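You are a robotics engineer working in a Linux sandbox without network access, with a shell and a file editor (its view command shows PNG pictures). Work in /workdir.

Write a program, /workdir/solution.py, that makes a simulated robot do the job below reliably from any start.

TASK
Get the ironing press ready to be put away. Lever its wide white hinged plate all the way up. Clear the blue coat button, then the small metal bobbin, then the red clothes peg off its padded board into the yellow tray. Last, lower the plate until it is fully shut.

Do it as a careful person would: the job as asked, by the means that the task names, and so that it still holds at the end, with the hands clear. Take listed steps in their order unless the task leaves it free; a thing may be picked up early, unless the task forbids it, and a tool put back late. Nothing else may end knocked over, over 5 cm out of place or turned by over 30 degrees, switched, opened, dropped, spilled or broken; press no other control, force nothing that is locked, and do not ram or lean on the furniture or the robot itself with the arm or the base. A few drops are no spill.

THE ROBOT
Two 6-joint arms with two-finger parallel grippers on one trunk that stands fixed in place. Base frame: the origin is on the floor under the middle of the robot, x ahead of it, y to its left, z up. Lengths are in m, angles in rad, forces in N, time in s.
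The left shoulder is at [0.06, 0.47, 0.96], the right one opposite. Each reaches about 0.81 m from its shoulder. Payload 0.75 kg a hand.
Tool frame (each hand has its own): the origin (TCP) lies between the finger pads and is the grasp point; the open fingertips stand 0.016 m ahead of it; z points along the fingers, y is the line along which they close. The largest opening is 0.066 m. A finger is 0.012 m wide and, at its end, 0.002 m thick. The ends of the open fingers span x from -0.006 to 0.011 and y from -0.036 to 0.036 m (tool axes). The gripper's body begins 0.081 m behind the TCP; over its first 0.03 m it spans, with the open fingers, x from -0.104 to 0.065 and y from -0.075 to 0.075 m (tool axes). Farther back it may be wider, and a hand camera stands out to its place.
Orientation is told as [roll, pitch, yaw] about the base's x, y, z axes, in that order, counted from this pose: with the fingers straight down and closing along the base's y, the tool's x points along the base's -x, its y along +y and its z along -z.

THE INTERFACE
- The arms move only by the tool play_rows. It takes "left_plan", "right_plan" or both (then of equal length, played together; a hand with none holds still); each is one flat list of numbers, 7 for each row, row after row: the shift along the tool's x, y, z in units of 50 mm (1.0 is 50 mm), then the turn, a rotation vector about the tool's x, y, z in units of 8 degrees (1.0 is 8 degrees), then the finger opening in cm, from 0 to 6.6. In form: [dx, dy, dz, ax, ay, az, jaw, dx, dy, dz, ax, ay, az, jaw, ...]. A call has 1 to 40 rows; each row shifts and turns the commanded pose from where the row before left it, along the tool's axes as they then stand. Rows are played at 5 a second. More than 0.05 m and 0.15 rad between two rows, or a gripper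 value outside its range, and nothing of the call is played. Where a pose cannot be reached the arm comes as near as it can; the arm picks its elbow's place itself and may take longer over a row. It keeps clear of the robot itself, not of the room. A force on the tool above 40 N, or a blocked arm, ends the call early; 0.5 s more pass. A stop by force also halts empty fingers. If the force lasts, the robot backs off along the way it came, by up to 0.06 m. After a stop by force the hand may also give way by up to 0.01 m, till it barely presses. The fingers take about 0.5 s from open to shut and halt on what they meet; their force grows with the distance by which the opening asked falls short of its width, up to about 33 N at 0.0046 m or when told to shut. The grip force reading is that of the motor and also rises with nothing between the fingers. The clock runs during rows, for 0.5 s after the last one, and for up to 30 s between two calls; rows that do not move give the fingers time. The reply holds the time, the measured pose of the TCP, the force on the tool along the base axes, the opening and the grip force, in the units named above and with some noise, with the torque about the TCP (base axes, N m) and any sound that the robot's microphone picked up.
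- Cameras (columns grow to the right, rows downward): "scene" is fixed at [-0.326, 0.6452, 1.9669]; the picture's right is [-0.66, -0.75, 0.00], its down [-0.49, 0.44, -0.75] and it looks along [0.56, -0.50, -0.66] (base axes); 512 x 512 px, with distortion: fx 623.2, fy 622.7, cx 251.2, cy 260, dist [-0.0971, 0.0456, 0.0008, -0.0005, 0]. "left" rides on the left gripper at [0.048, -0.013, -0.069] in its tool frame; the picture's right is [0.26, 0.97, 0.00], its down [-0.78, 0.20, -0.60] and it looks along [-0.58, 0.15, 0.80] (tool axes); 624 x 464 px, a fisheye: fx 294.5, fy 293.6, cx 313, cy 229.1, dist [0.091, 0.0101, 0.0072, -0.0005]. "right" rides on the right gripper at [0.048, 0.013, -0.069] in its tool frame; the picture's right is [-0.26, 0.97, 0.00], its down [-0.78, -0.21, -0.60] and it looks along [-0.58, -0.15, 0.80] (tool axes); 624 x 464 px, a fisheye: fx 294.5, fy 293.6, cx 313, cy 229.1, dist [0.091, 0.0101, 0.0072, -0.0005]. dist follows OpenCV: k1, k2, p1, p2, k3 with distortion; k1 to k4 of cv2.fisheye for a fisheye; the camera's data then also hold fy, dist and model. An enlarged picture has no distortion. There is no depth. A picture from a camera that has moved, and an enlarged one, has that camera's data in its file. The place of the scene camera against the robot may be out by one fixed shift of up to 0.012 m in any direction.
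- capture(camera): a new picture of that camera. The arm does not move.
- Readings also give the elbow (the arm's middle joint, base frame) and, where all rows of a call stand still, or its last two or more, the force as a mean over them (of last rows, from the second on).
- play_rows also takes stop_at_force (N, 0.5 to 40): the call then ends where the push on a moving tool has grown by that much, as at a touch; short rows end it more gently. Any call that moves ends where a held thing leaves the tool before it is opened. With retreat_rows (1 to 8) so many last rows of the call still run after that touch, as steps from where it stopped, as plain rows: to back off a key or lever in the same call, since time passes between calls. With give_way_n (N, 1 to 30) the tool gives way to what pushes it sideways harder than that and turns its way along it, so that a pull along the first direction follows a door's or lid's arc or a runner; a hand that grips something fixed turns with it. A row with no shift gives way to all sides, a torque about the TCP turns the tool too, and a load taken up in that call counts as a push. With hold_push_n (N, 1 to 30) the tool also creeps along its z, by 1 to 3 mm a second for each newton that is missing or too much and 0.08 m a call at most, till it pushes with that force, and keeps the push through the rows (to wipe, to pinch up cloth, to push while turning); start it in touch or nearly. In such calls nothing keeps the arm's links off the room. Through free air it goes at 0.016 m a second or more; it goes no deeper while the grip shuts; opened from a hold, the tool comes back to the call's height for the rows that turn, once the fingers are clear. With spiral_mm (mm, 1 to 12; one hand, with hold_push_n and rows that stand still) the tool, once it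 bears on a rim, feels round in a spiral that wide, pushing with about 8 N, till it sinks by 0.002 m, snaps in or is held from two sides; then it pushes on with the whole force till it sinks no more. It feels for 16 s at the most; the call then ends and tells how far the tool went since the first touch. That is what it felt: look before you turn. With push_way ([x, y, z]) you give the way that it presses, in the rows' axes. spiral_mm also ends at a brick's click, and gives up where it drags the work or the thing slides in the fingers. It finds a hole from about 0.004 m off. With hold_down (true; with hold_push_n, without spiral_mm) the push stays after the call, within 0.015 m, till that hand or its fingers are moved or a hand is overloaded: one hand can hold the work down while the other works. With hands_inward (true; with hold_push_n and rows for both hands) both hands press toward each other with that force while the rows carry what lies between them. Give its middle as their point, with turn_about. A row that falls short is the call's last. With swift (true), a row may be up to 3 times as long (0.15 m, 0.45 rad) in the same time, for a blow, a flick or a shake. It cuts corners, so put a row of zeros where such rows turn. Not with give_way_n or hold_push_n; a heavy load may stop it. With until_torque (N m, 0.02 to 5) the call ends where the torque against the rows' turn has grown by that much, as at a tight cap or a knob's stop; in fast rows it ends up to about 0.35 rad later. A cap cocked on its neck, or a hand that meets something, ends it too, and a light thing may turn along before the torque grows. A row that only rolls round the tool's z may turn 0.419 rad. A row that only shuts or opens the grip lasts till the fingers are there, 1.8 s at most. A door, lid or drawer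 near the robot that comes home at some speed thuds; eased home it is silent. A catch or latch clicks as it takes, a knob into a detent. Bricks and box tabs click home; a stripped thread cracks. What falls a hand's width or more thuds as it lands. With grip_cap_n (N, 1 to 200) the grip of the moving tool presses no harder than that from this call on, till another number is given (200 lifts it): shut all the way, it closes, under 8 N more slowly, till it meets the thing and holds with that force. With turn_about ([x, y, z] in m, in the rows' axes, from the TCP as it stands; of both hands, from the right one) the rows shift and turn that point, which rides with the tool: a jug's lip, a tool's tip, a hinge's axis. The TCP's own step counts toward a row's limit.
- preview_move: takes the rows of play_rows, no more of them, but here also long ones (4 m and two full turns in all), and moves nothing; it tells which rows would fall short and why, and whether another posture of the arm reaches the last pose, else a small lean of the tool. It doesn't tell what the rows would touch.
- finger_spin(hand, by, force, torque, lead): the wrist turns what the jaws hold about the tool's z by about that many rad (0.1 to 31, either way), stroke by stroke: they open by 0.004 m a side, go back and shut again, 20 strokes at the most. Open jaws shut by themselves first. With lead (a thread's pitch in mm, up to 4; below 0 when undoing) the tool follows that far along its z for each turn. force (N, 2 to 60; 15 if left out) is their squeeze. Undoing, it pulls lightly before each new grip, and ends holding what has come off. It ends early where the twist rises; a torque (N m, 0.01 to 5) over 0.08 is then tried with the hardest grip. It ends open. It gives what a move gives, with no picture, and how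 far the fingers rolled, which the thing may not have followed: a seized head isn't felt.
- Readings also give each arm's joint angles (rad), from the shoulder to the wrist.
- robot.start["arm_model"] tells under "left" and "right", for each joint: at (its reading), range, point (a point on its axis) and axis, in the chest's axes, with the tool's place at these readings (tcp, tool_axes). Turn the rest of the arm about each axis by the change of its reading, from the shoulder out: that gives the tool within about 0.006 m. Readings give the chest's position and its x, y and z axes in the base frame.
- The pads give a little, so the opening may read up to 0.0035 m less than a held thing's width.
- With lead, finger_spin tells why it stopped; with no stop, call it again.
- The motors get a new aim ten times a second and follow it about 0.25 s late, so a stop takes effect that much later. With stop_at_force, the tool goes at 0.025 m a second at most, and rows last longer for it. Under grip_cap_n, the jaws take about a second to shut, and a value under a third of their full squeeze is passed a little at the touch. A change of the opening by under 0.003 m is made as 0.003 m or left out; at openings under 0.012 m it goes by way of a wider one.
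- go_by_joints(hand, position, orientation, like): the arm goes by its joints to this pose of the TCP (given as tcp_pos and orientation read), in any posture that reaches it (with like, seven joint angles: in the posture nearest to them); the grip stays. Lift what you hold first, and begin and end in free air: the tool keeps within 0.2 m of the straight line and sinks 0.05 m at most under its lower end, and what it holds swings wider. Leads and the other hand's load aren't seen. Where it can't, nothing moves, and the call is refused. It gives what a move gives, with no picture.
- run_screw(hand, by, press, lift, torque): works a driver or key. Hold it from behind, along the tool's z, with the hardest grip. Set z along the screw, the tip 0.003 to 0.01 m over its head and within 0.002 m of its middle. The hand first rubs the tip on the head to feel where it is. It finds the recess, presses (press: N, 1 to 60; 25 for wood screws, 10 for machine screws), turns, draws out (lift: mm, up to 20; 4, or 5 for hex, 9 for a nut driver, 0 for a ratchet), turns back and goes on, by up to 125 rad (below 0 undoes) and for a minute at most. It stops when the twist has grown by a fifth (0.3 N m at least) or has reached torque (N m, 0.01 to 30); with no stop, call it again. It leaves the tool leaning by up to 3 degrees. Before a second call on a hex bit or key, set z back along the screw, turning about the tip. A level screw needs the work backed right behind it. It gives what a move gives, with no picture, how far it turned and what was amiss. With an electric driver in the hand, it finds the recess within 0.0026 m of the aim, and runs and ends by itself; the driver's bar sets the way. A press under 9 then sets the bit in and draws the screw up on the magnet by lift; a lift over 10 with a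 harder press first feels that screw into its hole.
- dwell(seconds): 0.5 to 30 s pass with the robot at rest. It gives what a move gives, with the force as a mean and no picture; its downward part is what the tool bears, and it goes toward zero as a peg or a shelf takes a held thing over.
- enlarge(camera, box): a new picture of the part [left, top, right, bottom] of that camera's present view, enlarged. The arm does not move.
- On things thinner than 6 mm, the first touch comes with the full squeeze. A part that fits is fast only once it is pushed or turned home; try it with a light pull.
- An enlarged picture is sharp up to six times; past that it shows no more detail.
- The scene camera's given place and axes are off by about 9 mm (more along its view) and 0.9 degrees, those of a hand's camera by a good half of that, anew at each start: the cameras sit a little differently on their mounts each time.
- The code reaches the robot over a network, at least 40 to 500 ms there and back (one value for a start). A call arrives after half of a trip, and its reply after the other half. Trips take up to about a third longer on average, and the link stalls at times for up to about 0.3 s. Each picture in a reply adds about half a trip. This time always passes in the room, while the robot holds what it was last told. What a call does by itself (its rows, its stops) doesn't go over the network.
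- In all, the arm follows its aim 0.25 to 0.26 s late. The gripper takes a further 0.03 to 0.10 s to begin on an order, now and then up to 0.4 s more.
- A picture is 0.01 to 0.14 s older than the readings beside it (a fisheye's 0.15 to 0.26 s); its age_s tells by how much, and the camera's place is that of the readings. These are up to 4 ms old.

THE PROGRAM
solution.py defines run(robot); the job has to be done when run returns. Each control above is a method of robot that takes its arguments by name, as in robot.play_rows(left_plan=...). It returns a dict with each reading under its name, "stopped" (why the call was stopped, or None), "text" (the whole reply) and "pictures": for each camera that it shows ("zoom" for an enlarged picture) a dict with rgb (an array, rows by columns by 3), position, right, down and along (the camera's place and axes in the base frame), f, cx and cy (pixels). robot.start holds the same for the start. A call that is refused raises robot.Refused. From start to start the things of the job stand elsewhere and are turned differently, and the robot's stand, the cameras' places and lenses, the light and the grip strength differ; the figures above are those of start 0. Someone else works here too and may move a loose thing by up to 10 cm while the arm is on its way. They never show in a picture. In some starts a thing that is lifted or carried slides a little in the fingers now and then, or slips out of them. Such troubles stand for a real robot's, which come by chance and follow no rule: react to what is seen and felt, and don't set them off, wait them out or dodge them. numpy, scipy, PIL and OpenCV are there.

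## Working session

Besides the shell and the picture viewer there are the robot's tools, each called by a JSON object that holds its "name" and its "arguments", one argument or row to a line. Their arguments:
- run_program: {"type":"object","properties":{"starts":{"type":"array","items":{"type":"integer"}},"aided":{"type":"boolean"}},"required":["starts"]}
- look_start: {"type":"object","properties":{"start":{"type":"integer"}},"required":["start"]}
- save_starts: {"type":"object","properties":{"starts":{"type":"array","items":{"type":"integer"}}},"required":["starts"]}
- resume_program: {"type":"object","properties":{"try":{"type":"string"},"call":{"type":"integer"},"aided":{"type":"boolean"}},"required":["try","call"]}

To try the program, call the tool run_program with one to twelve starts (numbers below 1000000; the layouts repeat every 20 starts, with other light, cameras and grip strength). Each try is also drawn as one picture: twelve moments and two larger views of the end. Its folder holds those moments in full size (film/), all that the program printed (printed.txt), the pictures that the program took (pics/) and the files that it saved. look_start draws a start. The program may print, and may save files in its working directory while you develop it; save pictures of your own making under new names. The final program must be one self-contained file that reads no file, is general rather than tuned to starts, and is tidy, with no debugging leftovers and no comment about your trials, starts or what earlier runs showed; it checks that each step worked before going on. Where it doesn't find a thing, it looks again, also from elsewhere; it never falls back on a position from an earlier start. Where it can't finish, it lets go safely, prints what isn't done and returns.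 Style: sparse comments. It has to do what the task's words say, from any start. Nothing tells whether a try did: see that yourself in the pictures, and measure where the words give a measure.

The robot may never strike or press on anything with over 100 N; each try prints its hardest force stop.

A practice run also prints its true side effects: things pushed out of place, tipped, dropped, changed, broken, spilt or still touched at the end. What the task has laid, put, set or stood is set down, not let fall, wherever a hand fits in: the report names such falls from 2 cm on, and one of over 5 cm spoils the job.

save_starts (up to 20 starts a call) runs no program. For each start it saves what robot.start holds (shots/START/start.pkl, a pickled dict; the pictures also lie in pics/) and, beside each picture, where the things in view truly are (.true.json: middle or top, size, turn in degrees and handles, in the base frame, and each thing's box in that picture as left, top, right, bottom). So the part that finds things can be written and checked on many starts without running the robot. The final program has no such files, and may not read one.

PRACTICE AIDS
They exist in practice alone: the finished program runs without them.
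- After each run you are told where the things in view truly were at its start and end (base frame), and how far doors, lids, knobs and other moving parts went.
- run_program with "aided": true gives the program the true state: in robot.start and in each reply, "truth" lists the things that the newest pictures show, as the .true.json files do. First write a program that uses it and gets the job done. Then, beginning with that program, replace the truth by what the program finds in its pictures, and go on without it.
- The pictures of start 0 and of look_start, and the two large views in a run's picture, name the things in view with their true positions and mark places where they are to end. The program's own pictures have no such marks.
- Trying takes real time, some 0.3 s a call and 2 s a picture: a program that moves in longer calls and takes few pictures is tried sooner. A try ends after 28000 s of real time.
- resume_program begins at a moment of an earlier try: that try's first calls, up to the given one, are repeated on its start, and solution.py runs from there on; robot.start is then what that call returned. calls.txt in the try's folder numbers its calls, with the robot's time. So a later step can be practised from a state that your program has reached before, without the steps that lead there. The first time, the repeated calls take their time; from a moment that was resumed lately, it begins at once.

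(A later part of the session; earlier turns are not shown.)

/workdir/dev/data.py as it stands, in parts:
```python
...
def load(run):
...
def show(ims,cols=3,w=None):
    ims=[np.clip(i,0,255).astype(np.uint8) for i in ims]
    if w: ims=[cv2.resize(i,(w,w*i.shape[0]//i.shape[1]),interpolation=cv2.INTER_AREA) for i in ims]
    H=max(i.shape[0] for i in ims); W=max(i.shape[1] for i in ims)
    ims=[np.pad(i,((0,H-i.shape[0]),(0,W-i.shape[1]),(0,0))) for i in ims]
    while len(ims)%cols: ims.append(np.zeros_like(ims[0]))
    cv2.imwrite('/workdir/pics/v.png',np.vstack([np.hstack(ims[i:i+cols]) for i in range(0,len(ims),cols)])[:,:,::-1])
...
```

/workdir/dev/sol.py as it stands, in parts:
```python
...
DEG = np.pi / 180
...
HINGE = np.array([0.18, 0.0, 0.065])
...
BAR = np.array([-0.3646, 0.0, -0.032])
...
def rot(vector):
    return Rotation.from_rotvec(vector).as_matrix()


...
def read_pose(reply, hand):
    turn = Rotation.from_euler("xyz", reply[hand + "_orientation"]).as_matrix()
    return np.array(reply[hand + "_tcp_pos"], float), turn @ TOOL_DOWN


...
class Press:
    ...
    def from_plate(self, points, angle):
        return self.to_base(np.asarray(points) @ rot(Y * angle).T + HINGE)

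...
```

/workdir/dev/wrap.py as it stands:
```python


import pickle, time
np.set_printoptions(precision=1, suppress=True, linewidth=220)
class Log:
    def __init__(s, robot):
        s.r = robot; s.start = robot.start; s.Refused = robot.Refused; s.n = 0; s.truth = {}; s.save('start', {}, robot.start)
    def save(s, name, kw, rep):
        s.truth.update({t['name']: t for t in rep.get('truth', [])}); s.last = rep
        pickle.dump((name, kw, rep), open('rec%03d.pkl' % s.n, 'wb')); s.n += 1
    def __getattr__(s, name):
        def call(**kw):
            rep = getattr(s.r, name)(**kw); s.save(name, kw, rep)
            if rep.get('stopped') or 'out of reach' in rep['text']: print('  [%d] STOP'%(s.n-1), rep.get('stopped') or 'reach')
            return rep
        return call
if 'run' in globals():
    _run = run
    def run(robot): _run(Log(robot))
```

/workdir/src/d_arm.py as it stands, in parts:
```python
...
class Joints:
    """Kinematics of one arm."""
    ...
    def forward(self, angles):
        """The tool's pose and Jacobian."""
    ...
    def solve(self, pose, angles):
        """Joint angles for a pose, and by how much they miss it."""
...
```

{"name": "run_program", "arguments": {
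  "starts": [1,7,10],
  "aided": true
}}

```text
start 1: the program ran to its end; ended at 99 s after 61 calls; force stops 1, the hardest at 40 N; side effects: none; picture: runs/008_start1/film.png
truly, at the start (base frame, m): ironing press plate middle [0.54, -0.04, 0.998], turned to 25.0 degrees (shut 0.0, open 60.0); coat button middle [0.47, -0.02, 0.887], turned 90.0 degrees; battery tray middle [0.326, 0.094, 0.811], turned -91.0 degrees; empty bobbin middle [0.46, 0.06, 0.891], turned 90.0 degrees; clothes peg middle [0.445, 0.15, 0.89], turned 90.0 degrees; sewing machine stitch dial middle [0.498, 0.53, 1.0], turned to 0.0 degrees (shut 0.0, open 180.0); red thread spool middle [0.59, 0.53, 1.106], turned 90.0 degrees; sewing machine handwheel middle [0.57, 0.468, 1.02], turned to 0.0 degrees (shut 0.0, open 360.0); sewing machine run switch middle [0.497, 0.53, 0.905], turned to -0.0 degrees (shut 0.0, open 50.0); bobbin winder spindle middle [0.58, 0.65, 1.083], turned to 0.0 degrees (shut 0.0, open 360.0); sewing machine winder switch middle [0.57, 0.71, 1.093], turned to -0.0 degrees (shut 0.0, open 50.0); sewing machine middle [0.545, 0.71, 0.97], turned -90.0 degrees
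truly, at the end (base frame, m): ironing press plate middle [0.598, -0.04, 1.086], turned to 60.0 degrees (shut 0.0, open 60.0); coat button middle [0.47, -0.02, 0.887], turned 90.0 degrees; battery tray middle [0.326, 0.094, 0.811], turned -91.0 degrees; empty bobbin middle [0.46, 0.06, 0.891], turned 90.0 degrees; clothes peg middle [0.445, 0.15, 0.89], turned 90.0 degrees; ironing press heat dial middle [0.427, 0.09, 0.834], turned to 0.0 degrees (shut 0.0, open 180.0); ironing press heating shoe middle [0.569, -0.04, 1.076], turned to 1.1 degrees (shut -2.0, open 2.0); ironing press middle [0.57, -0.04, 0.875], turned -90.0 degrees; right sewing drawer middle [0.456, 0.0, 0.684], slid to 0.0 (shut 0.0, open 0.32); sewing machine handwheel middle [0.57, 0.468, 1.02], turned to 0.0 degrees (shut 0.0, open 360.0)
truly, parts that move: ironing press plate turns from 0 (shut) to 60 (open) degrees: 25 at the start, 24 to 60 on the way, 60 at the end; sewing machine stitch dial turns from 0 (shut) to 180 (open) degrees: 0 at the start, 0 to 0 on the way, 0 at the end; sewing machine handwheel turns from 0 (shut) to 360 (open) degrees: 0 at the start, 0 to 0 on the way, 0 at the end; sewing machine run switch turns from 0 (shut) to 50 (open) degrees: -0 at the start, -0 to -0 on the way, -0 at the end; bobbin winder spindle turns from 0 (shut) to 360 (open) degrees: 0 at the start, 0 to 0 on the way, 0 at the end; sewing machine winder switch turns from 0 (shut) to 50 (open) degrees: -0 at the start, -0 to -0 on the way, -0 at the end; ironing press heat dial turns from 0 (shut) to 180 (open) degrees: 0 at the start, 0 to 0 on the way, 0 at the end; ironing press heating shoe turns from -2 (shut) to 2 (open) degrees: 0.7 at the start, 0.5 to 1.1 on the way, 1.1 at the end
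[516.3 -30.4 878.3] 2.117925197875368
width 0.0138 held 24.947030828023664
aim 28.4 held 24.8 true 24.0 F [-2.9  8.7  2.4] |F| 9 push -1 give [-1.3  3.5  0.4] w 0.0138 [1.53, -0.68, 1.14]
aim 31.9 held 25.6 true 24.8 F [-9.2  3.7 -7. ] |F| 12 push 10 give [-3.7  5.   1.3] w 0.0138 [1.53, -0.69, 1.09]
aim 35.4 held 29.0 true 28.1 F [-13.    0.  -10.4] |F| 17 push 15 give [-6.5  5.1  2.5] w 0.0137 [1.54, -0.72, 1.02]
aim 38.9 held 32.7 true 31.8 F [-12.8  -0.7  -9.9] |F| 16 push 15 give [-8.8  4.9  3.8] w 0.0138 [1.54, -0.75, 0.95]
aim 42.4 held 36.3 true 35.2 F [-16.1  -5.9 -12.7] |F| 21 push 19 give [-11.3   2.7   5.3] w 0.0138 [1.53, -0.78, 0.87]
aim 45.9 held 39.8 true 38.6 F [-16.5  -4.8 -16.2] |F| 24 push 23 give [-12.7   1.    6.3] w 0.0137 [1.53, -0.79, 0.77]
aim 49.4 held 43.5 true 42.1 F [-16.6  -5.8 -17.7] |F| 25 push 24 give [-13.3  -1.1   6.8] w 0.0135 [1.53, -0.79, 0.67]
aim 52.9 held 47.2 true 45.5 F [-19.1  -8.3 -19.8] |F| 29 push 28 give [-13.5  -4.2   7.1] w 0.0134 [1.51, -0.77, 0.56]
aim 56.4 held 50.7 true 48.8 F [-21.  -11.2 -21.4] |F| 32 push 30 give [-13.2  -8.3   7. ] w 0.0134 [1.49, -0.7, 0.45]
aim 59.9 held 54.3 true 52.2 F [-24.7 -10.3 -21.2] |F| 34 push 33 give [-13.1 -12.1   7.1] w 0.0137 [1.46, -0.54, 0.34]
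aim 63.4 held 58.1 true 55.7 F [-25.6 -11.7 -23.4] |F| 37 push 35 give [-12.2 -16.3   6.1] w 0.0135 [1.4, -0.32, 0.3]
aim 66.9 held 61.8 true 59.2 F [-29.1 -10.6 -24.5] |F| 39 push 38 give [-11.2 -20.1   4.7] w 0.0134 [1.29, -0.14, 0.34]
  [25] STOP stopped in row 4 (right hand): the force on the tool passed its limit at 40 N (the readings are from after the stop); the commanded pose is now the measured one
aim 70.4 held 62.8 true 60.0 F [10.3  7.5 11.8] |F| 17 push -15 give [-12.2 -17.3   6.2] w 0.0129 [1.25, -0.07, 0.35]

start 7: the program ran to its end; ended at 81 s after 64 calls; force stops 1, the hardest at 40 N; side effects: none; picture: runs/008_start7/film.png
truly, at the start (base frame, m): ironing press plate middle [0.54, 0.01, 0.998], turned to 25.0 degrees (shut 0.0, open 60.0); coat button middle [0.47, 0.03, 0.887], turned 90.0 degrees; battery tray middle [0.318, 0.179, 0.811], turned 91.0 degrees; empty bobbin middle [0.46, 0.11, 0.891], turned 90.0 degrees; clothes peg middle [0.445, 0.2, 0.89], turned 90.0 degrees; sewing machine stitch dial middle [0.498, 0.58, 1.0], turned to 0.0 degrees (shut 0.0, open 180.0); sewing machine handwheel middle [0.57, 0.518, 1.02], turned to 0.0 degrees (shut 0.0, open 360.0); red thread spool middle [0.59, 0.58, 1.106], turned 90.0 degrees; sewing machine run switch middle [0.497, 0.58, 0.905], turned to -0.0 degrees (shut 0.0, open 50.0); bobbin winder spindle middle [0.58, 0.7, 1.083], turned to 0.0 degrees (shut 0.0, open 360.0); sewing machine middle [0.545, 0.76, 0.97], turned -90.0 degrees
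truly, at the end (base frame, m): ironing press plate middle [0.593, 0.01, 1.082], turned to 57.7 degrees (shut 0.0, open 60.0); coat button middle [0.47, 0.03, 0.887], turned 90.0 degrees; battery tray middle [0.318, 0.179, 0.811], turned 91.0 degrees; empty bobbin middle [0.486, 0.063, 0.891], turned 84.0 degrees; clothes peg middle [0.445, 0.2, 0.89], turned 90.0 degrees; ironing press heat dial middle [0.427, 0.14, 0.834], turned to 0.0 degrees (shut 0.0, open 180.0); ironing press heating shoe middle [0.565, 0.01, 1.071], turned to 1.4 degrees (shut -2.0, open 2.0); ironing press middle [0.57, 0.01, 0.875], turned -90.0 degrees; right sewing drawer middle [0.456, 0.05, 0.684], slid to 0.0 (shut 0.0, open 0.32)
truly, parts that move: ironing press plate turns from 0 (shut) to 60 (open) degrees: 25 at the start, 23.7 to 59 on the way, 57.7 at the end; sewing machine stitch dial turns from 0 (shut) to 180 (open) degrees: 0 at the start, 0 to 0 on the way, 0 at the end; sewing machine handwheel turns from 0 (shut) to 360 (open) degrees: 0 at the start, 0 to 0 on the way, 0 at the end; sewing machine run switch turns from 0 (shut) to 50 (open) degrees: -0 at the start, -0 to -0 on the way, -0 at the end; bobbin winder spindle turns from 0 (shut) to 360 (open) degrees: 0 at the start, 0 to 0 on the way, 0 at the end; ironing press heating shoe turns from -2 (shut) to 2 (open) degrees: 0.7 at the start, -2.2 to 1.4 on the way, 1.4 at the end; ironing press heat dial turns from 0 (shut) to 180 (open) degrees: 0 at the start, 0 to 0 on the way, 0 at the end; right sewing drawer slides from 0 (shut) to 320 (open) mm: 0 at the start, 0 to 0 on the way, 0 at the end
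[549.5  -5.5 880.2] -1.4913882553302413
width 0.0425 held 25.091684583348684
aim 28.6 held 25.0 true 23.7 F [-3.4  8.8  3.4] |F| 10 push -2 give [-1.6  3.5  0.6] w 0.0416 [1.21, -0.65, 1.3]
aim 32.1 held 25.5 true 24.4 F [-5.1 15.3 -3.9] |F| 17 push 6 give [-2.9  9.6  1.2] w 0.04 [1.21, -0.67, 1.24]
aim 35.6 held 27.8 true 27.0 F [-13.2   2.3 -13.5] |F| 19 push 18 give [-5.4 10.5  2.2] w 0.0362 [1.21, -0.7, 1.18]
aim 39.1 held 31.2 true 31.0 F [-13.8   3.9 -13.4] |F| 20 push 18 give [-7.8 12.   3.4] w 0.0259 [1.21, -0.73, 1.1]
aim 42.6 held 34.7 true 35.5 F [-7.3 14.8 -1.8] |F| 17 push 5 give [-9.6 17.8  4.5] w 0.0117 [1.2, -0.76, 1.02]
aim 46.1 held 38.9 true 39.4 F [-13.7   0.9 -13.3] |F| 19 push 19 give [-10.9  18.1   5.4] w 0.0112 [1.18, -0.78, 0.95]
aim 49.6 held 42.7 true 43.1 F [-18.   -4.  -15.8] |F| 24 push 23 give [-12.4  16.3   6.5] w 0.0112 [1.17, -0.79, 0.86]
aim 53.1 held 46.2 true 46.3 F [-14.9   1.5 -13.4] |F| 20 push 20 give [-13.1  16.8   7.2] w 0.011 [1.17, -0.79, 0.75]
aim 56.6 held 49.9 true 49.9 F [-23.1 -10.8 -24.5] |F| 35 push 33 give [-12.9  12.2   6.8] w 0.0112 [1.15, -0.75, 0.65]
aim 60.1 held 52.9 true 52.6 F [-24.2 -11.  -25.1] |F| 37 push 35 give [-12.3   7.6   6.1] w 0.011 [1.14, -0.7, 0.53]
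aim 63.6 held 57.0 true 56.4 F [-26.8 -12.6 -25.7] |F| 39 push 37 give [-11.5   2.2   4.8] w 0.0106 [1.07, -0.59, 0.49]
  [23] STOP stopped in row 5 (right hand): the force on the tool passed its limit at 40 N (the readings are from after the stop); the commanded pose is now the measured one
aim 67.1 held 59.7 true 59.0 F [15.5 17.6 14.6] |F| 28 push -21 give [-12.1   9.5   5.9] w 0.0103 [0.98, -0.47, 0.5]

start 10: the program ran to its end; ended at 53 s after 37 calls; force stops 7, the hardest at 58 N; side effects: none; picture: runs/008_start10/film.png
truly, at the start (base frame, m): ironing press plate middle [0.59, 0.01, 0.998], turned to 25.0 degrees (shut 0.0, open 60.0); coat button middle [0.52, 0.03, 0.887], turned 90.0 degrees; battery tray middle [0.39, 0.21, 0.811], turned 90.0 degrees; empty bobbin middle [0.51, 0.11, 0.891], turned 90.0 degrees; clothes peg middle [0.495, 0.2, 0.89], turned 90.0 degrees; sewing machine stitch dial middle [0.548, 0.58, 1.0], turned to 0.0 degrees (shut 0.0, open 180.0); sewing machine handwheel middle [0.62, 0.518, 1.02], turned to 0.0 degrees (shut 0.0, open 360.0); red thread spool middle [0.64, 0.58, 1.106], turned 90.0 degrees; sewing machine run switch middle [0.547, 0.58, 0.905], turned to -0.0 degrees (shut 0.0, open 50.0); bobbin winder spindle middle [0.63, 0.7, 1.083], turned to 0.0 degrees (shut 0.0, open 360.0)
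truly, at the end (base frame, m): ironing press plate middle [0.586, 0.01, 0.978], turned to 18.4 degrees (shut 0.0, open 60.0); coat button middle [0.52, 0.03, 0.887], turned 90.0 degrees; battery tray middle [0.39, 0.21, 0.811], turned 90.0 degrees; empty bobbin middle [0.51, 0.11, 0.891], turned 90.0 degrees; clothes peg middle [0.495, 0.2, 0.89], turned 90.0 degrees; ironing press heat dial middle [0.477, 0.14, 0.834], turned to 0.0 degrees (shut 0.0, open 180.0); ironing press heating shoe middle [0.571, 0.01, 0.951], turned to 0.5 degrees (shut -2.0, open 2.0); ironing press middle [0.62, 0.01, 0.875], turned -90.0 degrees; right sewing drawer middle [0.506, 0.05, 0.684], slid to 0.0 (shut 0.0, open 0.32); sewing machine handwheel middle [0.62, 0.518, 1.02], turned to 0.0 degrees (shut 0.0, open 360.0)
truly, parts that move: ironing press plate turns from 0 (shut) to 60 (open) degrees: 25 at the start, 18.4 to 25 on the way, 18.4 at the end; sewing machine stitch dial turns from 0 (shut) to 180 (open) degrees: 0 at the start, 0 to 0 on the way, 0 at the end; sewing machine handwheel turns from 0 (shut) to 360 (open) degrees: 0 at the start, 0 to 0 on the way, 0 at the end; sewing machine run switch turns from 0 (shut) to 50 (open) degrees: -0 at the start, -0 to -0 on the way, -0 at the end; bobbin winder spindle turns from 0 (shut) to 360 (open) degrees: 0 at the start, 0 to 0 on the way, 0 at the end; ironing press heating shoe turns from -2 (shut) to 2 (open) degrees: 0.7 at the start, 0.5 to 0.7 on the way, 0.5 at the end; right sewing drawer slides from 0 (shut) to 320 (open) mm: 0 at the start, 0 to 0 on the way, 0 at the end; ironing press heat dial turns from 0 (shut) to 180 (open) degrees: 0 at the start, 0 to 0 on the way, 0 at the end
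[571.5  15.6 877.8] 0.16846973472758495
width 0.0137 held 24.802664524373796
aim 28.3 held 24.6 true 23.7 F [ 1.  13.7  6.2] |F| 15 push -6 give [-0.4  5.5  0.1] w 0.0139 [1.12, -0.61, 1.25]
  [14] STOP stopped in row 3 (right hand): the force on the tool passed its limit at 40 N (the readings are from after the stop); the commanded pose is now the measured one
aim 31.8 held 24.8 true 23.9 F [ 3.8 10.3  7.9] |F| 14 push -9 give [-0.1  9.6  0. ] w 0.0139 [1.12, -0.61, 1.25]
  [24] STOP stopped in row 5 (left hand): the force on the tool passed its limit at 48 N (the readings are from after the stop); the commanded pose is now the measured one
  [26] STOP stopped in row 3 (left hand): the force on the tool passed its limit at 50 N (the readings are from after the stop); the commanded pose is now the measured one
  [28] STOP stopped in row 3 (left hand): the force on the tool passed its limit at 49 N (the readings are from after the stop); the commanded pose is now the measured one
  [30] STOP stopped in row 3 (left hand): the force on the tool passed its limit at 50 N (the readings are from after the stop); the commanded pose is now the measured one
  [32] STOP stopped in row 5 (left hand): the force on the tool passed its limit at 46 N (the readings are from after the stop); the commanded pose is now the measured one
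  [34] STOP stopped in row 3 (left hand): the force on the tool passed its limit at 58 N (the readings are from after the stop); the commanded pose is now the measured one
```

```bash
cd /workdir/dev
cat > recs.py <<'E'
from data import *
def series(run):
    fs=sorted(glob.glob('/workdir/runs/%s/rec*.pkl'%run)); st=pickle.load(open(fs[0],'rb'))[2]; K={h:Joints(st,h) for h in('left','right')}
    aim={h:read_pose(st,h) for h in K}; prev=st; out=[]
    for f in fs[1:]:
        n,kw,r=pickle.load(open(f,'rb'))
        if n!='play_rows': continue
        for h in K:
            if h+'_plan' not in kw: continue
            p,R=aim[h]
            for row in np.reshape(kw[h+'_plan'],(-1,7)): p=p+R@row[:3]*.05; R=R@rot(row[3:6]*8*DEG)
            stop=bool(r['stopped']) or 'out of reach' in r['text']
            aim[h]=read_pose(r,h) if stop else (p,R)
            q=K[h].solve(read_pose(r,h),np.array(r[h+'_joint angles'])[K[h].used])[0]; qa=K[h].solve(aim[h],q)[0]
            ang=[t['now'] for t in r.get('truth',[]) if t['name']=='ironing press plate']
            out.append(dict(i=int(f[-7:-4]),h=h,q=q,lead=qa-q,J=K[h].forward(q)[1],F=np.array(r[h+'_contact_force']),T=np.array(r[h+'_ft_torque']),stop=stop,ang=ang[0] if ang else None,r=r,kw=kw,dq=q-np.array(prev[h+'_joint angles'])[K[h].used],dp=aim[h][0]-read_pose(r,h)[0],pts=K[h]))
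        prev=r
    return out
E
cat > t15.py <<'E'
from recs import *
for run in ('008_start1','008_start10'):
    for e in series(run):
        if e['h']=='right' and e['i']<27: print(e['i'],'t',e['r']['t'],'lead',np.round(e['lead']*1000).astype(int),'dq',np.round(e['dq']*1000).astype(int),'F',e['F'],'T',np.round(e['T'],2).tolist(),'tau',(e['J'].T@np.r_[e['F'],e['T']]),e['ang'],e['stop'])
print(pickle.load(open('/workdir/runs/008_start10/rec014.pkl','rb'))[2]['text'][:1500])
E
python t15.py
```

```text
3 t 6.4 lead [-24  -5   4  23 -11 -16] dq [1043 -188  117 -258 -505  395] F [2.7 3.1 9.9] T [-0.32, 0.32, -0.04] tau [-0.1 -1.4 -3.5 -0.4 -1.3 -0. ] 25.0 False
5 t 12.0 lead [ -2   2 -18   3  -2  -4] dq [ 212  618 -285 -396  -22 -682] F [ -4.8 -15.   -7.5] T [-0.25, 0.23, -0.25] tau [-2.2  1.1  5.1  0.9  3.8  0. ] 25.0 False
7 t 14.9 lead [ -5  -3   7   5 -11   4] dq [-136   74   97   -1 -205   22] F [1.3 4.  7.9] T [-0.31, 0.23, -0.29] tau [ 0.4 -2.9 -3.2 -0.7 -0.7  0. ] 25.0 False
8 t 16.2 lead [  0 -16  -1  12  -4  -4] dq [ 8 -1 10  4 -9  7] F [4.9 9.8 6.2] T [-0.39, 0.03, -0.22] tau [ 0.9 -1.5 -3.9 -1.  -1.9 -0.1] 25.0 False
9 t 17.5 lead [  0 -16 -13   4   2  -2] dq [  1  -1  -5   6   8 -11] F [ 0.5 -2.  -2.2] T [0.08, 0.04, 0.06] tau [-0.7  0.8  1.   0.1  0.4  0. ] 25.0 False
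10 t 18.8 lead [ -2 -16 -10   7 -13   1] dq [  2   0  -4 -12   2   7] F [-3.8 -8.7 -6.6] T [-0.23, 0.23, -0.21] tau [-1.4  2.4  4.4  0.9  2.4  0. ] 25.0 False
12 t 23.1 lead [  0 -17  -7  14  -5   1] dq [-2  0 -3 -7 -7  0] F [2.9 1.6 0. ] T [-0.37, -0.13, -0.16] tau [-0.8  0.6 -0.2 -0.6 -0.1 -0.1] 24.1 False
13 t 25.1 lead [-10 -36  -9 -11 -29 -18] dq [  2 -10  24 -17 -25   6] F [-2.9  8.7  2.4] T [-0.29, 0.39, -0.47] tau [ 3.3 -0.  -1.7  0.8 -1.1  0.2] 24.0 False
14 t 26.9 lead [-19 -56 -18 -34 -42 -22] dq [  1  -6   4 -14 -43  -7] F [-9.2  3.7 -7. ] T [-0.04, 0.29, -0.6] tau [4.1 3.4 2.9 2.5 0.4 0.4] 24.8 False
15 t 28.8 lead [-22 -52 -22 -35 -37 -24] dq [-11 -29   3 -31 -70 -15] F [-13.    0.  -10.4] T [-0.04, 0.31, -0.63] tau [4.4 4.5 5.2 3.  1.4 0.5] 28.1 False
16 t 30.7 lead [-23 -48 -23 -34 -32 -18] dq [-21 -29   2 -27 -76 -30] F [-12.8  -0.7  -9.9] T [-0.07, 0.39, -0.64] tau [4.1 4.2 5.2 2.8 1.5 0.4] 31.8 False
17 t 32.6 lead [-28 -47 -25 -20 -35 -25] dq [-24 -20   0 -32 -77 -27] F [-16.1  -5.9 -12.7] T [-0.04, 0.35, -0.6] tau [3.8 4.5 7.2 3.  2.6 0.4] 35.2 False
18 t 34.5 lead [-30 -45 -26 -19 -28 -21] dq [-35 -20   0  -8 -95 -47] F [-16.5  -4.8 -16.2] T [-0.11, 0.14, -0.61] tau [4.2 6.2 8.7 2.9 2.7 0.3] 38.6 False
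19 t 36.4 lead [-33 -42 -29  -7 -22 -22] dq [ -43  -12   -5   -3 -104  -57] F [-16.6  -5.8 -17.7] T [-0.22, 0.0, -0.51] tau [4.  6.7 9.5 2.4 3.  0. ] 42.1 False
20 t 38.3 lead [-37 -37 -30  -2 -22 -20] dq [ -48   -5  -13   28 -106  -82] F [-19.1  -8.3 -19.8] T [-0.26, 0.12, -0.52] tau [ 3.9  7.1 10.9  2.2  3.6  0. ] 45.5 False
21 t 40.2 lead [-43 -29 -33   5 -23 -22] dq [ -52    2  -17   66 -109 -114] F [-21.  -11.2 -21.4] T [-0.27, 0.07, -0.52] tau [ 3.4  6.9 11.8  1.7  4.3 -0. ] 48.8 False
22 t 42.1 lead [-47 -22 -32  -1 -23  -8] dq [ -60   11  -29  163 -108 -211] F [-24.7 -10.3 -21.2] T [-0.34, 0.25, -0.45] tau [ 5.2  6.2 11.7  1.3  4.5 -0. ] 52.2 False
23 t 44.0 lead [-50 -19 -28  20 -21 -22] dq [ -52   31  -67  220  -44 -250] F [-25.6 -11.7 -23.4] T [0.27, -0.33, 0.07] tau [ 5.2  6.  11.6  0.9  4.5 -0. ] 55.7 False
24 t 45.9 lead [-52 -17 -24   6 -17  -7] dq [ -39   47 -105  183   37 -185] F [-29.1 -10.6 -24.5] T [0.21, -0.36, 0.0] tau [ 6.8  6.  11.7  0.9  5.2 -0.1] 59.2 False
25 t 47.5 lead [0 0 0 0 0 0] dq [-14  20 -38  68  16 -73] F [10.3  7.5 11.8] T [-0.25, 0.42, 0.09] tau [-0.6 -3.  -5.3 -0.  -2.3  0.1] 60.0 True
26 t 48.8 lead [ 0  1 -3  2  4 -2] dq [ 0 -2  4 -2 -5  2] F [ 9.7  7.1 10.3] T [-0.31, 0.5, 0.03] tau [-0.6 -2.2 -4.4 -0.  -1.9  0.1] 60.0 False
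3 t 6.3 lead [-21   3  -2  16 -12 -14] dq [1040 -196  123 -251 -505  393] F [1.8 1.5 9.3] T [-0.37, 0.32, -0.03] tau [-0.1 -1.6 -3.2 -0.5 -0.9 -0. ] 25.0 False
5 t 11.7 lead [ -2  -4 -13   6   3  -7] dq [ 143  908 -707 -362   94 -828] F [ -7.5 -21.6 -11.7] T [0.36, -0.04, 0.21] tau [-3.   2.   5.9  0.7  4.6  0.1] 25.0 False
7 t 14.4 lead [ -6  -3   8  10 -10   9] dq [-112   64   99   17 -200   14] F [1.7 4.8 7.3] T [-0.38, 0.1, -0.23] tau [ 0.8 -3.1 -3.  -0.7 -0.9 -0.1] 25.0 False
8 t 15.7 lead [ -4 -18   4  10  -8   5] dq [12  1  4  2 -2  6] F [2.1 2.7 1.1] T [-0.05, 0.02, 0.01] tau [ 0.1 -0.2 -0.8 -0.2 -0.6 -0. ] 25.0 False
9 t 16.9 lead [ -7 -18 -12  10   2  -5] dq [-9 -1 -1  2  5 -6] F [-3.5 -5.3 -6.4] T [0.23, -0.21, 0.22] tau [-0.2  2.5  2.9  0.7  1.1 -0. ] 25.0 False
10 t 18.2 lead [ -3 -19  -1   8 -18   7] dq [  6   0 -12   1   4   3] F [ -6.6 -12.4  -6.4] T [-0.08, -0.08, 0.05] tau [-1.5  2.1  4.4  0.5  3.  -0.1] 25.0 False
12 t 21.8 lead [  0 -18  -1  17  -3  -5] dq [ -2  -1  -1  -9 -13  10] F [ 2.1 -2.3 -0.8] T [0.41, -0.33, 0.2] tau [-1.5 -0.2 -0.1 -0.5 -0.2  0.1] 23.9 False
13 t 23.7 lead [ -8 -37  -2 -11 -26 -22] dq [  2 -12  27 -12 -29   1] F [ 1.  13.7  6.2] T [-0.15, 0.45, -0.61] tau [ 3.8 -1.8 -3.8  0.5 -2.3  0.4] 23.7 False
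14 t 25.0 lead [0 0 0 0 0 0] dq [ 1  0 -4  1  2  0] F [ 3.8 10.3  7.9] T [0.29, -0.27, 0.06] tau [ 2.1 -3.6 -4.9 -0.7 -2.9  0.1] 23.9 True
15 t 26.3 lead [ 0  1 -1  0  0  0] dq [1 0 0 1 1 1] F [4.6 9.4 6.3] T [-0.01, -0.07, -0.21] tau [ 1.2 -2.4 -3.9 -0.7 -2.2  0.2] 23.9 False
16 t 27.9 lead [ 0  1 -2  0  1 11] dq [  1  -1   0   1   1 -10] F [-1.2 -1.9 -1.6] T [0.18, -0.2, 0.15] tau [-0.   0.4  0.7  0.1  0.2 -0. ] 23.9 False
17 t 29.9 lead [  2 -18 -19  -4   5   3] dq [ 98 -63 -75  -9 187 -20] F [ 0.3 -1.8 -9.9] T [0.35, -0.05, 0.26] tau [-0.4  4.5  3.3  1.1  0.4  0. ] 23.9 False
19 t 33.9 lead [13  4 -1 -7  4 25] dq [-198 -914  667  436  -85  783] F [4.1 6.8 9.5] T [0.05, -0.15, -0.01] tau [ 0.4 -0.9 -4.2 -0.2 -2.5 -0. ] 23.9 False
t: 25.0
left_tcp_pos: [0.25, 0.1959, 1.1983]
left_orientation: [0.01, -0.524, -0.618]
left_contact_force: [-0.9, 3.0, -4.8]
left_ft_torque: [-0.23, -0.16, -0.1]
left_width: 0.0659
left_gripper_force: 0.0
left_joint angles: [1.112, -0.318, 0.0, 1.52, -0.25, 1.477, 0.463]
left_elbow: [0.0441, 0.503, 1.2641]
right_tcp_pos: [0.4156, -0.0428, 1.0618]
right_orientation: [-0.691, -0.033, 1.583]
right_contact_force: [3.8, 10.3, 7.9]
right_ft_torque: [0.29, -0.27, 0.06]
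right_width: 0.0139
right_gripper_force: 14.3
right_joint angles: [1.073, 0.428, 0.0, 1.119, -0.611, 1.251, -0.405]
right_elbow: [0.145, -0.3132, 1.2078]
right joints allow a turn about the tool's z of: [3.316, -2.618]
chest position: [-0.0001, -0.0002, 0.9599]
chest axes: [[1.0, 0.0, 0.0002], [0.0, 1.0, 0.0002], [-0.0002, -0.0002, 1.0]]
stops so far: 1, the hardest at 40 N
stopped in row 3 (right hand): the force on the tool passed its limit at 40 N (the readings are from after the stop); the commanded pose is now the measured one
```

```bash
cd /workdir/dev
cat > t16.py <<'E'
from recs import *
print([(e['i'],e['h'][0],e['ang'],e['r'][e['h']+'_width']) for e in series('008_start7') if e['i']>20 and e['i']<50])
st=pickle.load(open('../shots/0/start.pkl','rb')); K=Joints(st,'right')
def hp(P,th,al,ps,dy=-.06):
    al,ps=al*DEG,ps*DEG; c=np.array([np.sin(al),0,np.cos(al)]); z=np.cos(ps)*np.array([np.cos(al),0,-np.sin(al)])+np.sin(ps)*Y
    return P.from_plate(BAR+Y*dy,th*DEG)+.008*z, np.array([np.cross(-c,z),-c,z]).T
for piv in ((.76,.01),(.71,-.09)):
    P=Press(np.array([*piv,.95])-HINGE,0); print(piv)
    for a0,a1 in ((42,12),(30,12),(20,15)):
      print(' alpha',a0,a1)
      for th in (25,35,45,52,60,66):
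        q=np.array([1.,.4,1.1,-.7,1.1,-.4]); s=''
        for u in np.linspace(0,1,6):
            q,m=K.solve(hp(P,th,a0+(a1-a0)*u,-20+58*u),q); s+=' | %.2f %5.2f %5.2f %5.2f'%(q[2],q[1],q[3],q[4]) if m<1e-3 else ' |          --           '
            if m>1e-3: q=np.array([1.,.4,1.1,-.7,1.1,-.4])
        print('   ',th,s)
E
python t16.py
```

```text
[(21, 'r', 52.6, 0.011), (22, 'r', 56.4, 0.0106), (23, 'r', 59.0, 0.0103), (24, 'r', 59.0, 0.0103), (25, 'r', 58.5, 0.0439), (26, 'r', 57.8, 0.0443), (28, 'r', 57.8, 0.0661), (31, 'l', 57.8, 0.0661), (33, 'l', 57.8, 0.04), (34, 'l', 57.8, 0.04), (35, 'l', 57.8, 0.04), (36, 'l', 57.8, 0.04), (38, 'l', 57.8, 0.04), (39, 'l', 57.8, 0.04), (40, 'l', 57.8, 0.04), (41, 'l', 57.8, 0.04), (43, 'l', 57.8, 0.04), (44, 'l', 57.8, 0.04), (45, 'l', 57.8, 0.04), (46, 'l', 57.8, 0.04), (48, 'l', 57.8, 0.04), (49, 'l', 57.8, 0.04)]
(0.76, 0.01)
 alpha 42 12
    25  | 0.74  0.69 -0.90  1.68 | 1.13  0.48 -0.94  1.35 | 1.41  0.34 -1.07  1.05 | 1.63  0.24 -1.29  0.78 | 1.80  0.17 -1.69  0.55 | 1.92  0.15 -2.38  0.43
    35  |          --            | 0.80  0.56 -0.90  1.46 | 1.17  0.37 -0.96  1.12 | 1.43  0.24 -1.10  0.80 | 1.61  0.16 -1.36  0.50 | 1.74  0.12 -2.05  0.26
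    45  |          --            |          --            | 0.80  0.49 -0.85  1.22 | 1.14  0.31 -0.90  0.85 | 1.37  0.21 -0.99  0.51 | 1.51  0.16 -1.18  0.18
    52  |          --            |          --            |          --            | 0.87  0.42 -0.76  0.93 | 1.14  0.29 -0.74  0.56 | 1.30  0.23 -0.51  0.23
    60  |          --            |          --            |          --            |          --            | 0.79  0.45 -0.49  0.69 | 1.00  0.37 -0.14  0.38
    66  |          --            |          --            |          --            |          --            |          --            | 0.66  0.53 -0.01  0.55
 alpha 30 12
    25  | 0.95  0.63 -1.08  1.58 | 1.24  0.47 -1.14  1.30 | 1.48  0.34 -1.25  1.04 | 1.67  0.24 -1.45  0.80 | 1.82  0.18 -1.78  0.57 | 1.92  0.15 -2.38  0.43
    35  | 0.54  0.75 -1.09  1.67 | 0.99  0.50 -1.08  1.36 | 1.27  0.35 -1.14  1.07 | 1.48  0.24 -1.26  0.78 | 1.64  0.16 -1.48  0.51 | 1.74  0.12 -2.05  0.26
    45  |          --            | 0.50  0.68 -1.02  1.46 | 0.96  0.44 -1.02  1.11 | 1.22  0.30 -1.05  0.80 | 1.40  0.21 -1.10  0.49 | 1.51  0.16 -1.18  0.18
    52  |          --            |          --            | 0.60  0.58 -0.91  1.19 | 0.97  0.39 -0.89  0.84 | 1.18  0.28 -0.83  0.52 | 1.30  0.23 -0.51  0.23
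    60  |          --            |          --            |          --            | 0.48  0.61 -0.69  0.99 | 0.84  0.43 -0.56  0.63 | 1.00  0.37 -0.14  0.38
    66  |          --            |          --            |          --            |          --            | 0.29  0.70 -0.36  0.87 | 0.66  0.53 -0.01  0.55
 alpha 20 15
    25  | 1.07  0.62 -1.25  1.54 | 1.32  0.47 -1.29  1.30 | 1.52  0.35 -1.37  1.05 | 1.69  0.25 -1.52  0.81 | 1.81  0.18 -1.77  0.57 | 1.90  0.14 -2.29  0.37
    35  | 0.78  0.67 -1.24  1.57 | 1.10  0.48 -1.23  1.31 | 1.33  0.35 -1.27  1.05 | 1.50  0.24 -1.33  0.78 | 1.63  0.16 -1.46  0.50 | 1.72  0.12 -1.81  0.23
    45  |          --            | 0.74  0.59 -1.16  1.34 | 1.05  0.41 -1.14  1.06 | 1.25  0.29 -1.12  0.78 | 1.39  0.21 -1.08  0.49 | 1.48  0.17 -0.85  0.20
    52  |          --            |          --            | 0.75  0.53 -1.03  1.10 | 1.01  0.38 -0.96  0.81 | 1.17  0.29 -0.82  0.53 | 1.27  0.24 -0.36  0.29
    60  |          --            |          --            |          --            | 0.58  0.57 -0.75  0.92 | 0.83  0.43 -0.55  0.64 | 0.95  0.38 -0.09  0.45
    66  |          --            |          --            |          --            |          --            | 0.20  0.74 -0.34  0.92 | 0.57  0.57  0.00  0.64
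(0.71, -0.09)
 alpha 42 12
    25  | 1.49  0.23 -0.89  1.51 | 1.70  0.09 -0.99  1.25 | 1.90 -0.02 -1.14  1.00 | 2.07 -0.11 -1.39  0.76 | 2.22 -0.17 -1.83  0.54 | 2.32 -0.19 -2.59  0.45
    35  | 1.25  0.26 -0.89  1.59 | 1.49  0.11 -0.93  1.32 | 1.70 -0.02 -1.03  1.03 | 1.89 -0.12 -1.18  0.74 | 2.03 -0.19 -1.48  0.45 | 2.14 -0.22 -2.42  0.24
    45  | 0.90  0.37 -0.89  1.69 | 1.21  0.19 -0.88  1.38 | 1.45  0.04 -0.91  1.07 | 1.66 -0.07 -0.97  0.75 | 1.81 -0.15 -1.06  0.41 | 1.92 -0.18 -1.57  0.07
    52  | 0.42  0.58 -0.91  1.81 | 0.94  0.29 -0.84  1.44 | 1.24  0.12 -0.83  1.10 | 1.47 -0.01 -0.82  0.77 | 1.64 -0.09 -0.77  0.42 | 1.74 -0.12 -0.02  0.11
    60  |          --            | 0.38  0.56 -0.79  1.60 | 0.93  0.26 -0.72  1.17 | 1.21  0.11 -0.66  0.82 | 1.40  0.02 -0.48  0.48 | 1.52 -0.01  0.28  0.24
    66  |          --            |          --            | 0.57  0.44 -0.64  1.28 | 0.98  0.23 -0.54  0.88 | 1.20  0.13 -0.32  0.55 | 1.32  0.09  0.34  0.34
 alpha 30 12
    25  | 1.60  0.22 -1.09  1.48 | 1.79  0.10 -1.18  1.25 | 1.96 -0.01 -1.32  1.02 | 2.11 -0.10 -1.54  0.79 | 2.23 -0.16 -1.92  0.58 | 2.32 -0.19 -2.59  0.45
    35  | 1.40  0.22 -1.08  1.52 | 1.60  0.09 -1.13  1.27 | 1.78 -0.03 -1.22  1.02 | 1.93 -0.12 -1.35  0.74 | 2.06 -0.19 -1.61  0.46 | 2.14 -0.22 -2.42  0.24
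    45  | 1.12  0.30 -1.07  1.55 | 1.36  0.14 -1.07  1.29 | 1.55  0.02 -1.10  1.01 | 1.71 -0.08 -1.14  0.71 | 1.84 -0.15 -1.21  0.40 | 1.92 -0.18 -1.57  0.07
    52  | 0.85  0.40 -1.06  1.58 | 1.14  0.22 -1.02  1.30 | 1.36  0.08 -1.00  1.01 | 1.54 -0.02 -0.98  0.71 | 1.66 -0.09 -0.89  0.39 | 1.74 -0.12 -0.02  0.11
    60  |          --            | 0.81  0.37 -0.95  1.34 | 1.10  0.20 -0.88  1.04 | 1.30  0.08 -0.79  0.73 | 1.44  0.01 -0.56  0.43 | 1.52 -0.01  0.28  0.24
    66  |          --            | 0.20  0.67 -0.87  1.50 |          --            | 1.08  0.19 -0.66  0.77 | 1.24  0.11 -0.37  0.49 | 1.32  0.09  0.34  0.34
 alpha 20 15
    25  | 1.68  0.23 -1.25  1.49 | 1.85  0.11 -1.33  1.28 | 2.00  0.00 -1.44  1.05 | 2.13 -0.09 -1.61  0.81 | 2.23 -0.16 -1.90  0.57 | 2.30 -0.20 -2.53  0.38
    35  | 1.51  0.22 -1.25  1.49 | 1.68  0.09 -1.29  1.26 | 1.83 -0.02 -1.34  1.02 | 1.95 -0.12 -1.43  0.75 | 2.05 -0.19 -1.59  0.46 | 2.12 -0.23 -2.23  0.18
    45  | 1.27  0.26 -1.24  1.48 | 1.46  0.13 -1.23  1.24 | 1.61  0.01 -1.23  0.98 | 1.74 -0.09 -1.22  0.70 | 1.83 -0.15 -1.18  0.40 | 1.89 -0.18 -0.70  0.09
    52  | 1.05  0.33 -1.22  1.47 | 1.26  0.19 -1.17  1.23 | 1.43  0.07 -1.13  0.97 | 1.57 -0.03 -1.06  0.69 | 1.66 -0.09 -0.87  0.40 | 1.71 -0.11  0.04  0.18
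    60  | 0.69  0.49 -1.18  1.48 | 0.99  0.30 -1.09  1.23 | 1.19  0.17 -1.01  0.96 | 1.33  0.07 -0.87  0.69 | 1.43  0.01 -0.55  0.44 | 1.48 -0.01  0.25  0.31
    66  |          --            | 0.69  0.45 -1.02  1.26 | 0.96  0.28 -0.90  0.99 | 1.13  0.18 -0.72  0.73 | 1.23  0.12 -0.36  0.50 | 1.28  0.10  0.31  0.41
```

```bash
cd /workdir/dev && cat > t17.py <<'E'
from data import *
ims=[]
for r in ('008_start1','008_start7'):
    d=load(r); ks=[k for k in d if isinstance(k,int)]; print([(k,d[k].hand[0]) for k in ks])
    if r[-1]=='1': sel=ks[2:]
    else: sel=ks[2:7]
    for k in sel:
        im=d[k].rgb.astype(np.uint8).copy(); cv2.putText(im,str(k),(5,30),0,1,(255,255,0),2); ims.append(im)
show(ims[:18],3,520)
E
python t17.py
```

```text
[(2, 'l'), (4, 'r'), (6, 'r'), (11, 'r'), (29, 'r'), (31, 'r'), (32, 'l'), (34, 'l'), (39, 'l'), (44, 'l'), (49, 'l'), (51, 'l'), (56, 'l'), (59, 'l'), (61, 'l')]
[(2, 'l'), (4, 'r'), (6, 'r'), (10, 'r'), (27, 'r'), (29, 'r'), (30, 'l'), (32, 'l'), (37, 'l'), (42, 'l'), (47, 'l'), (52, 'l'), (57, 'l'), (62, 'l'), (64, 'l')]
```

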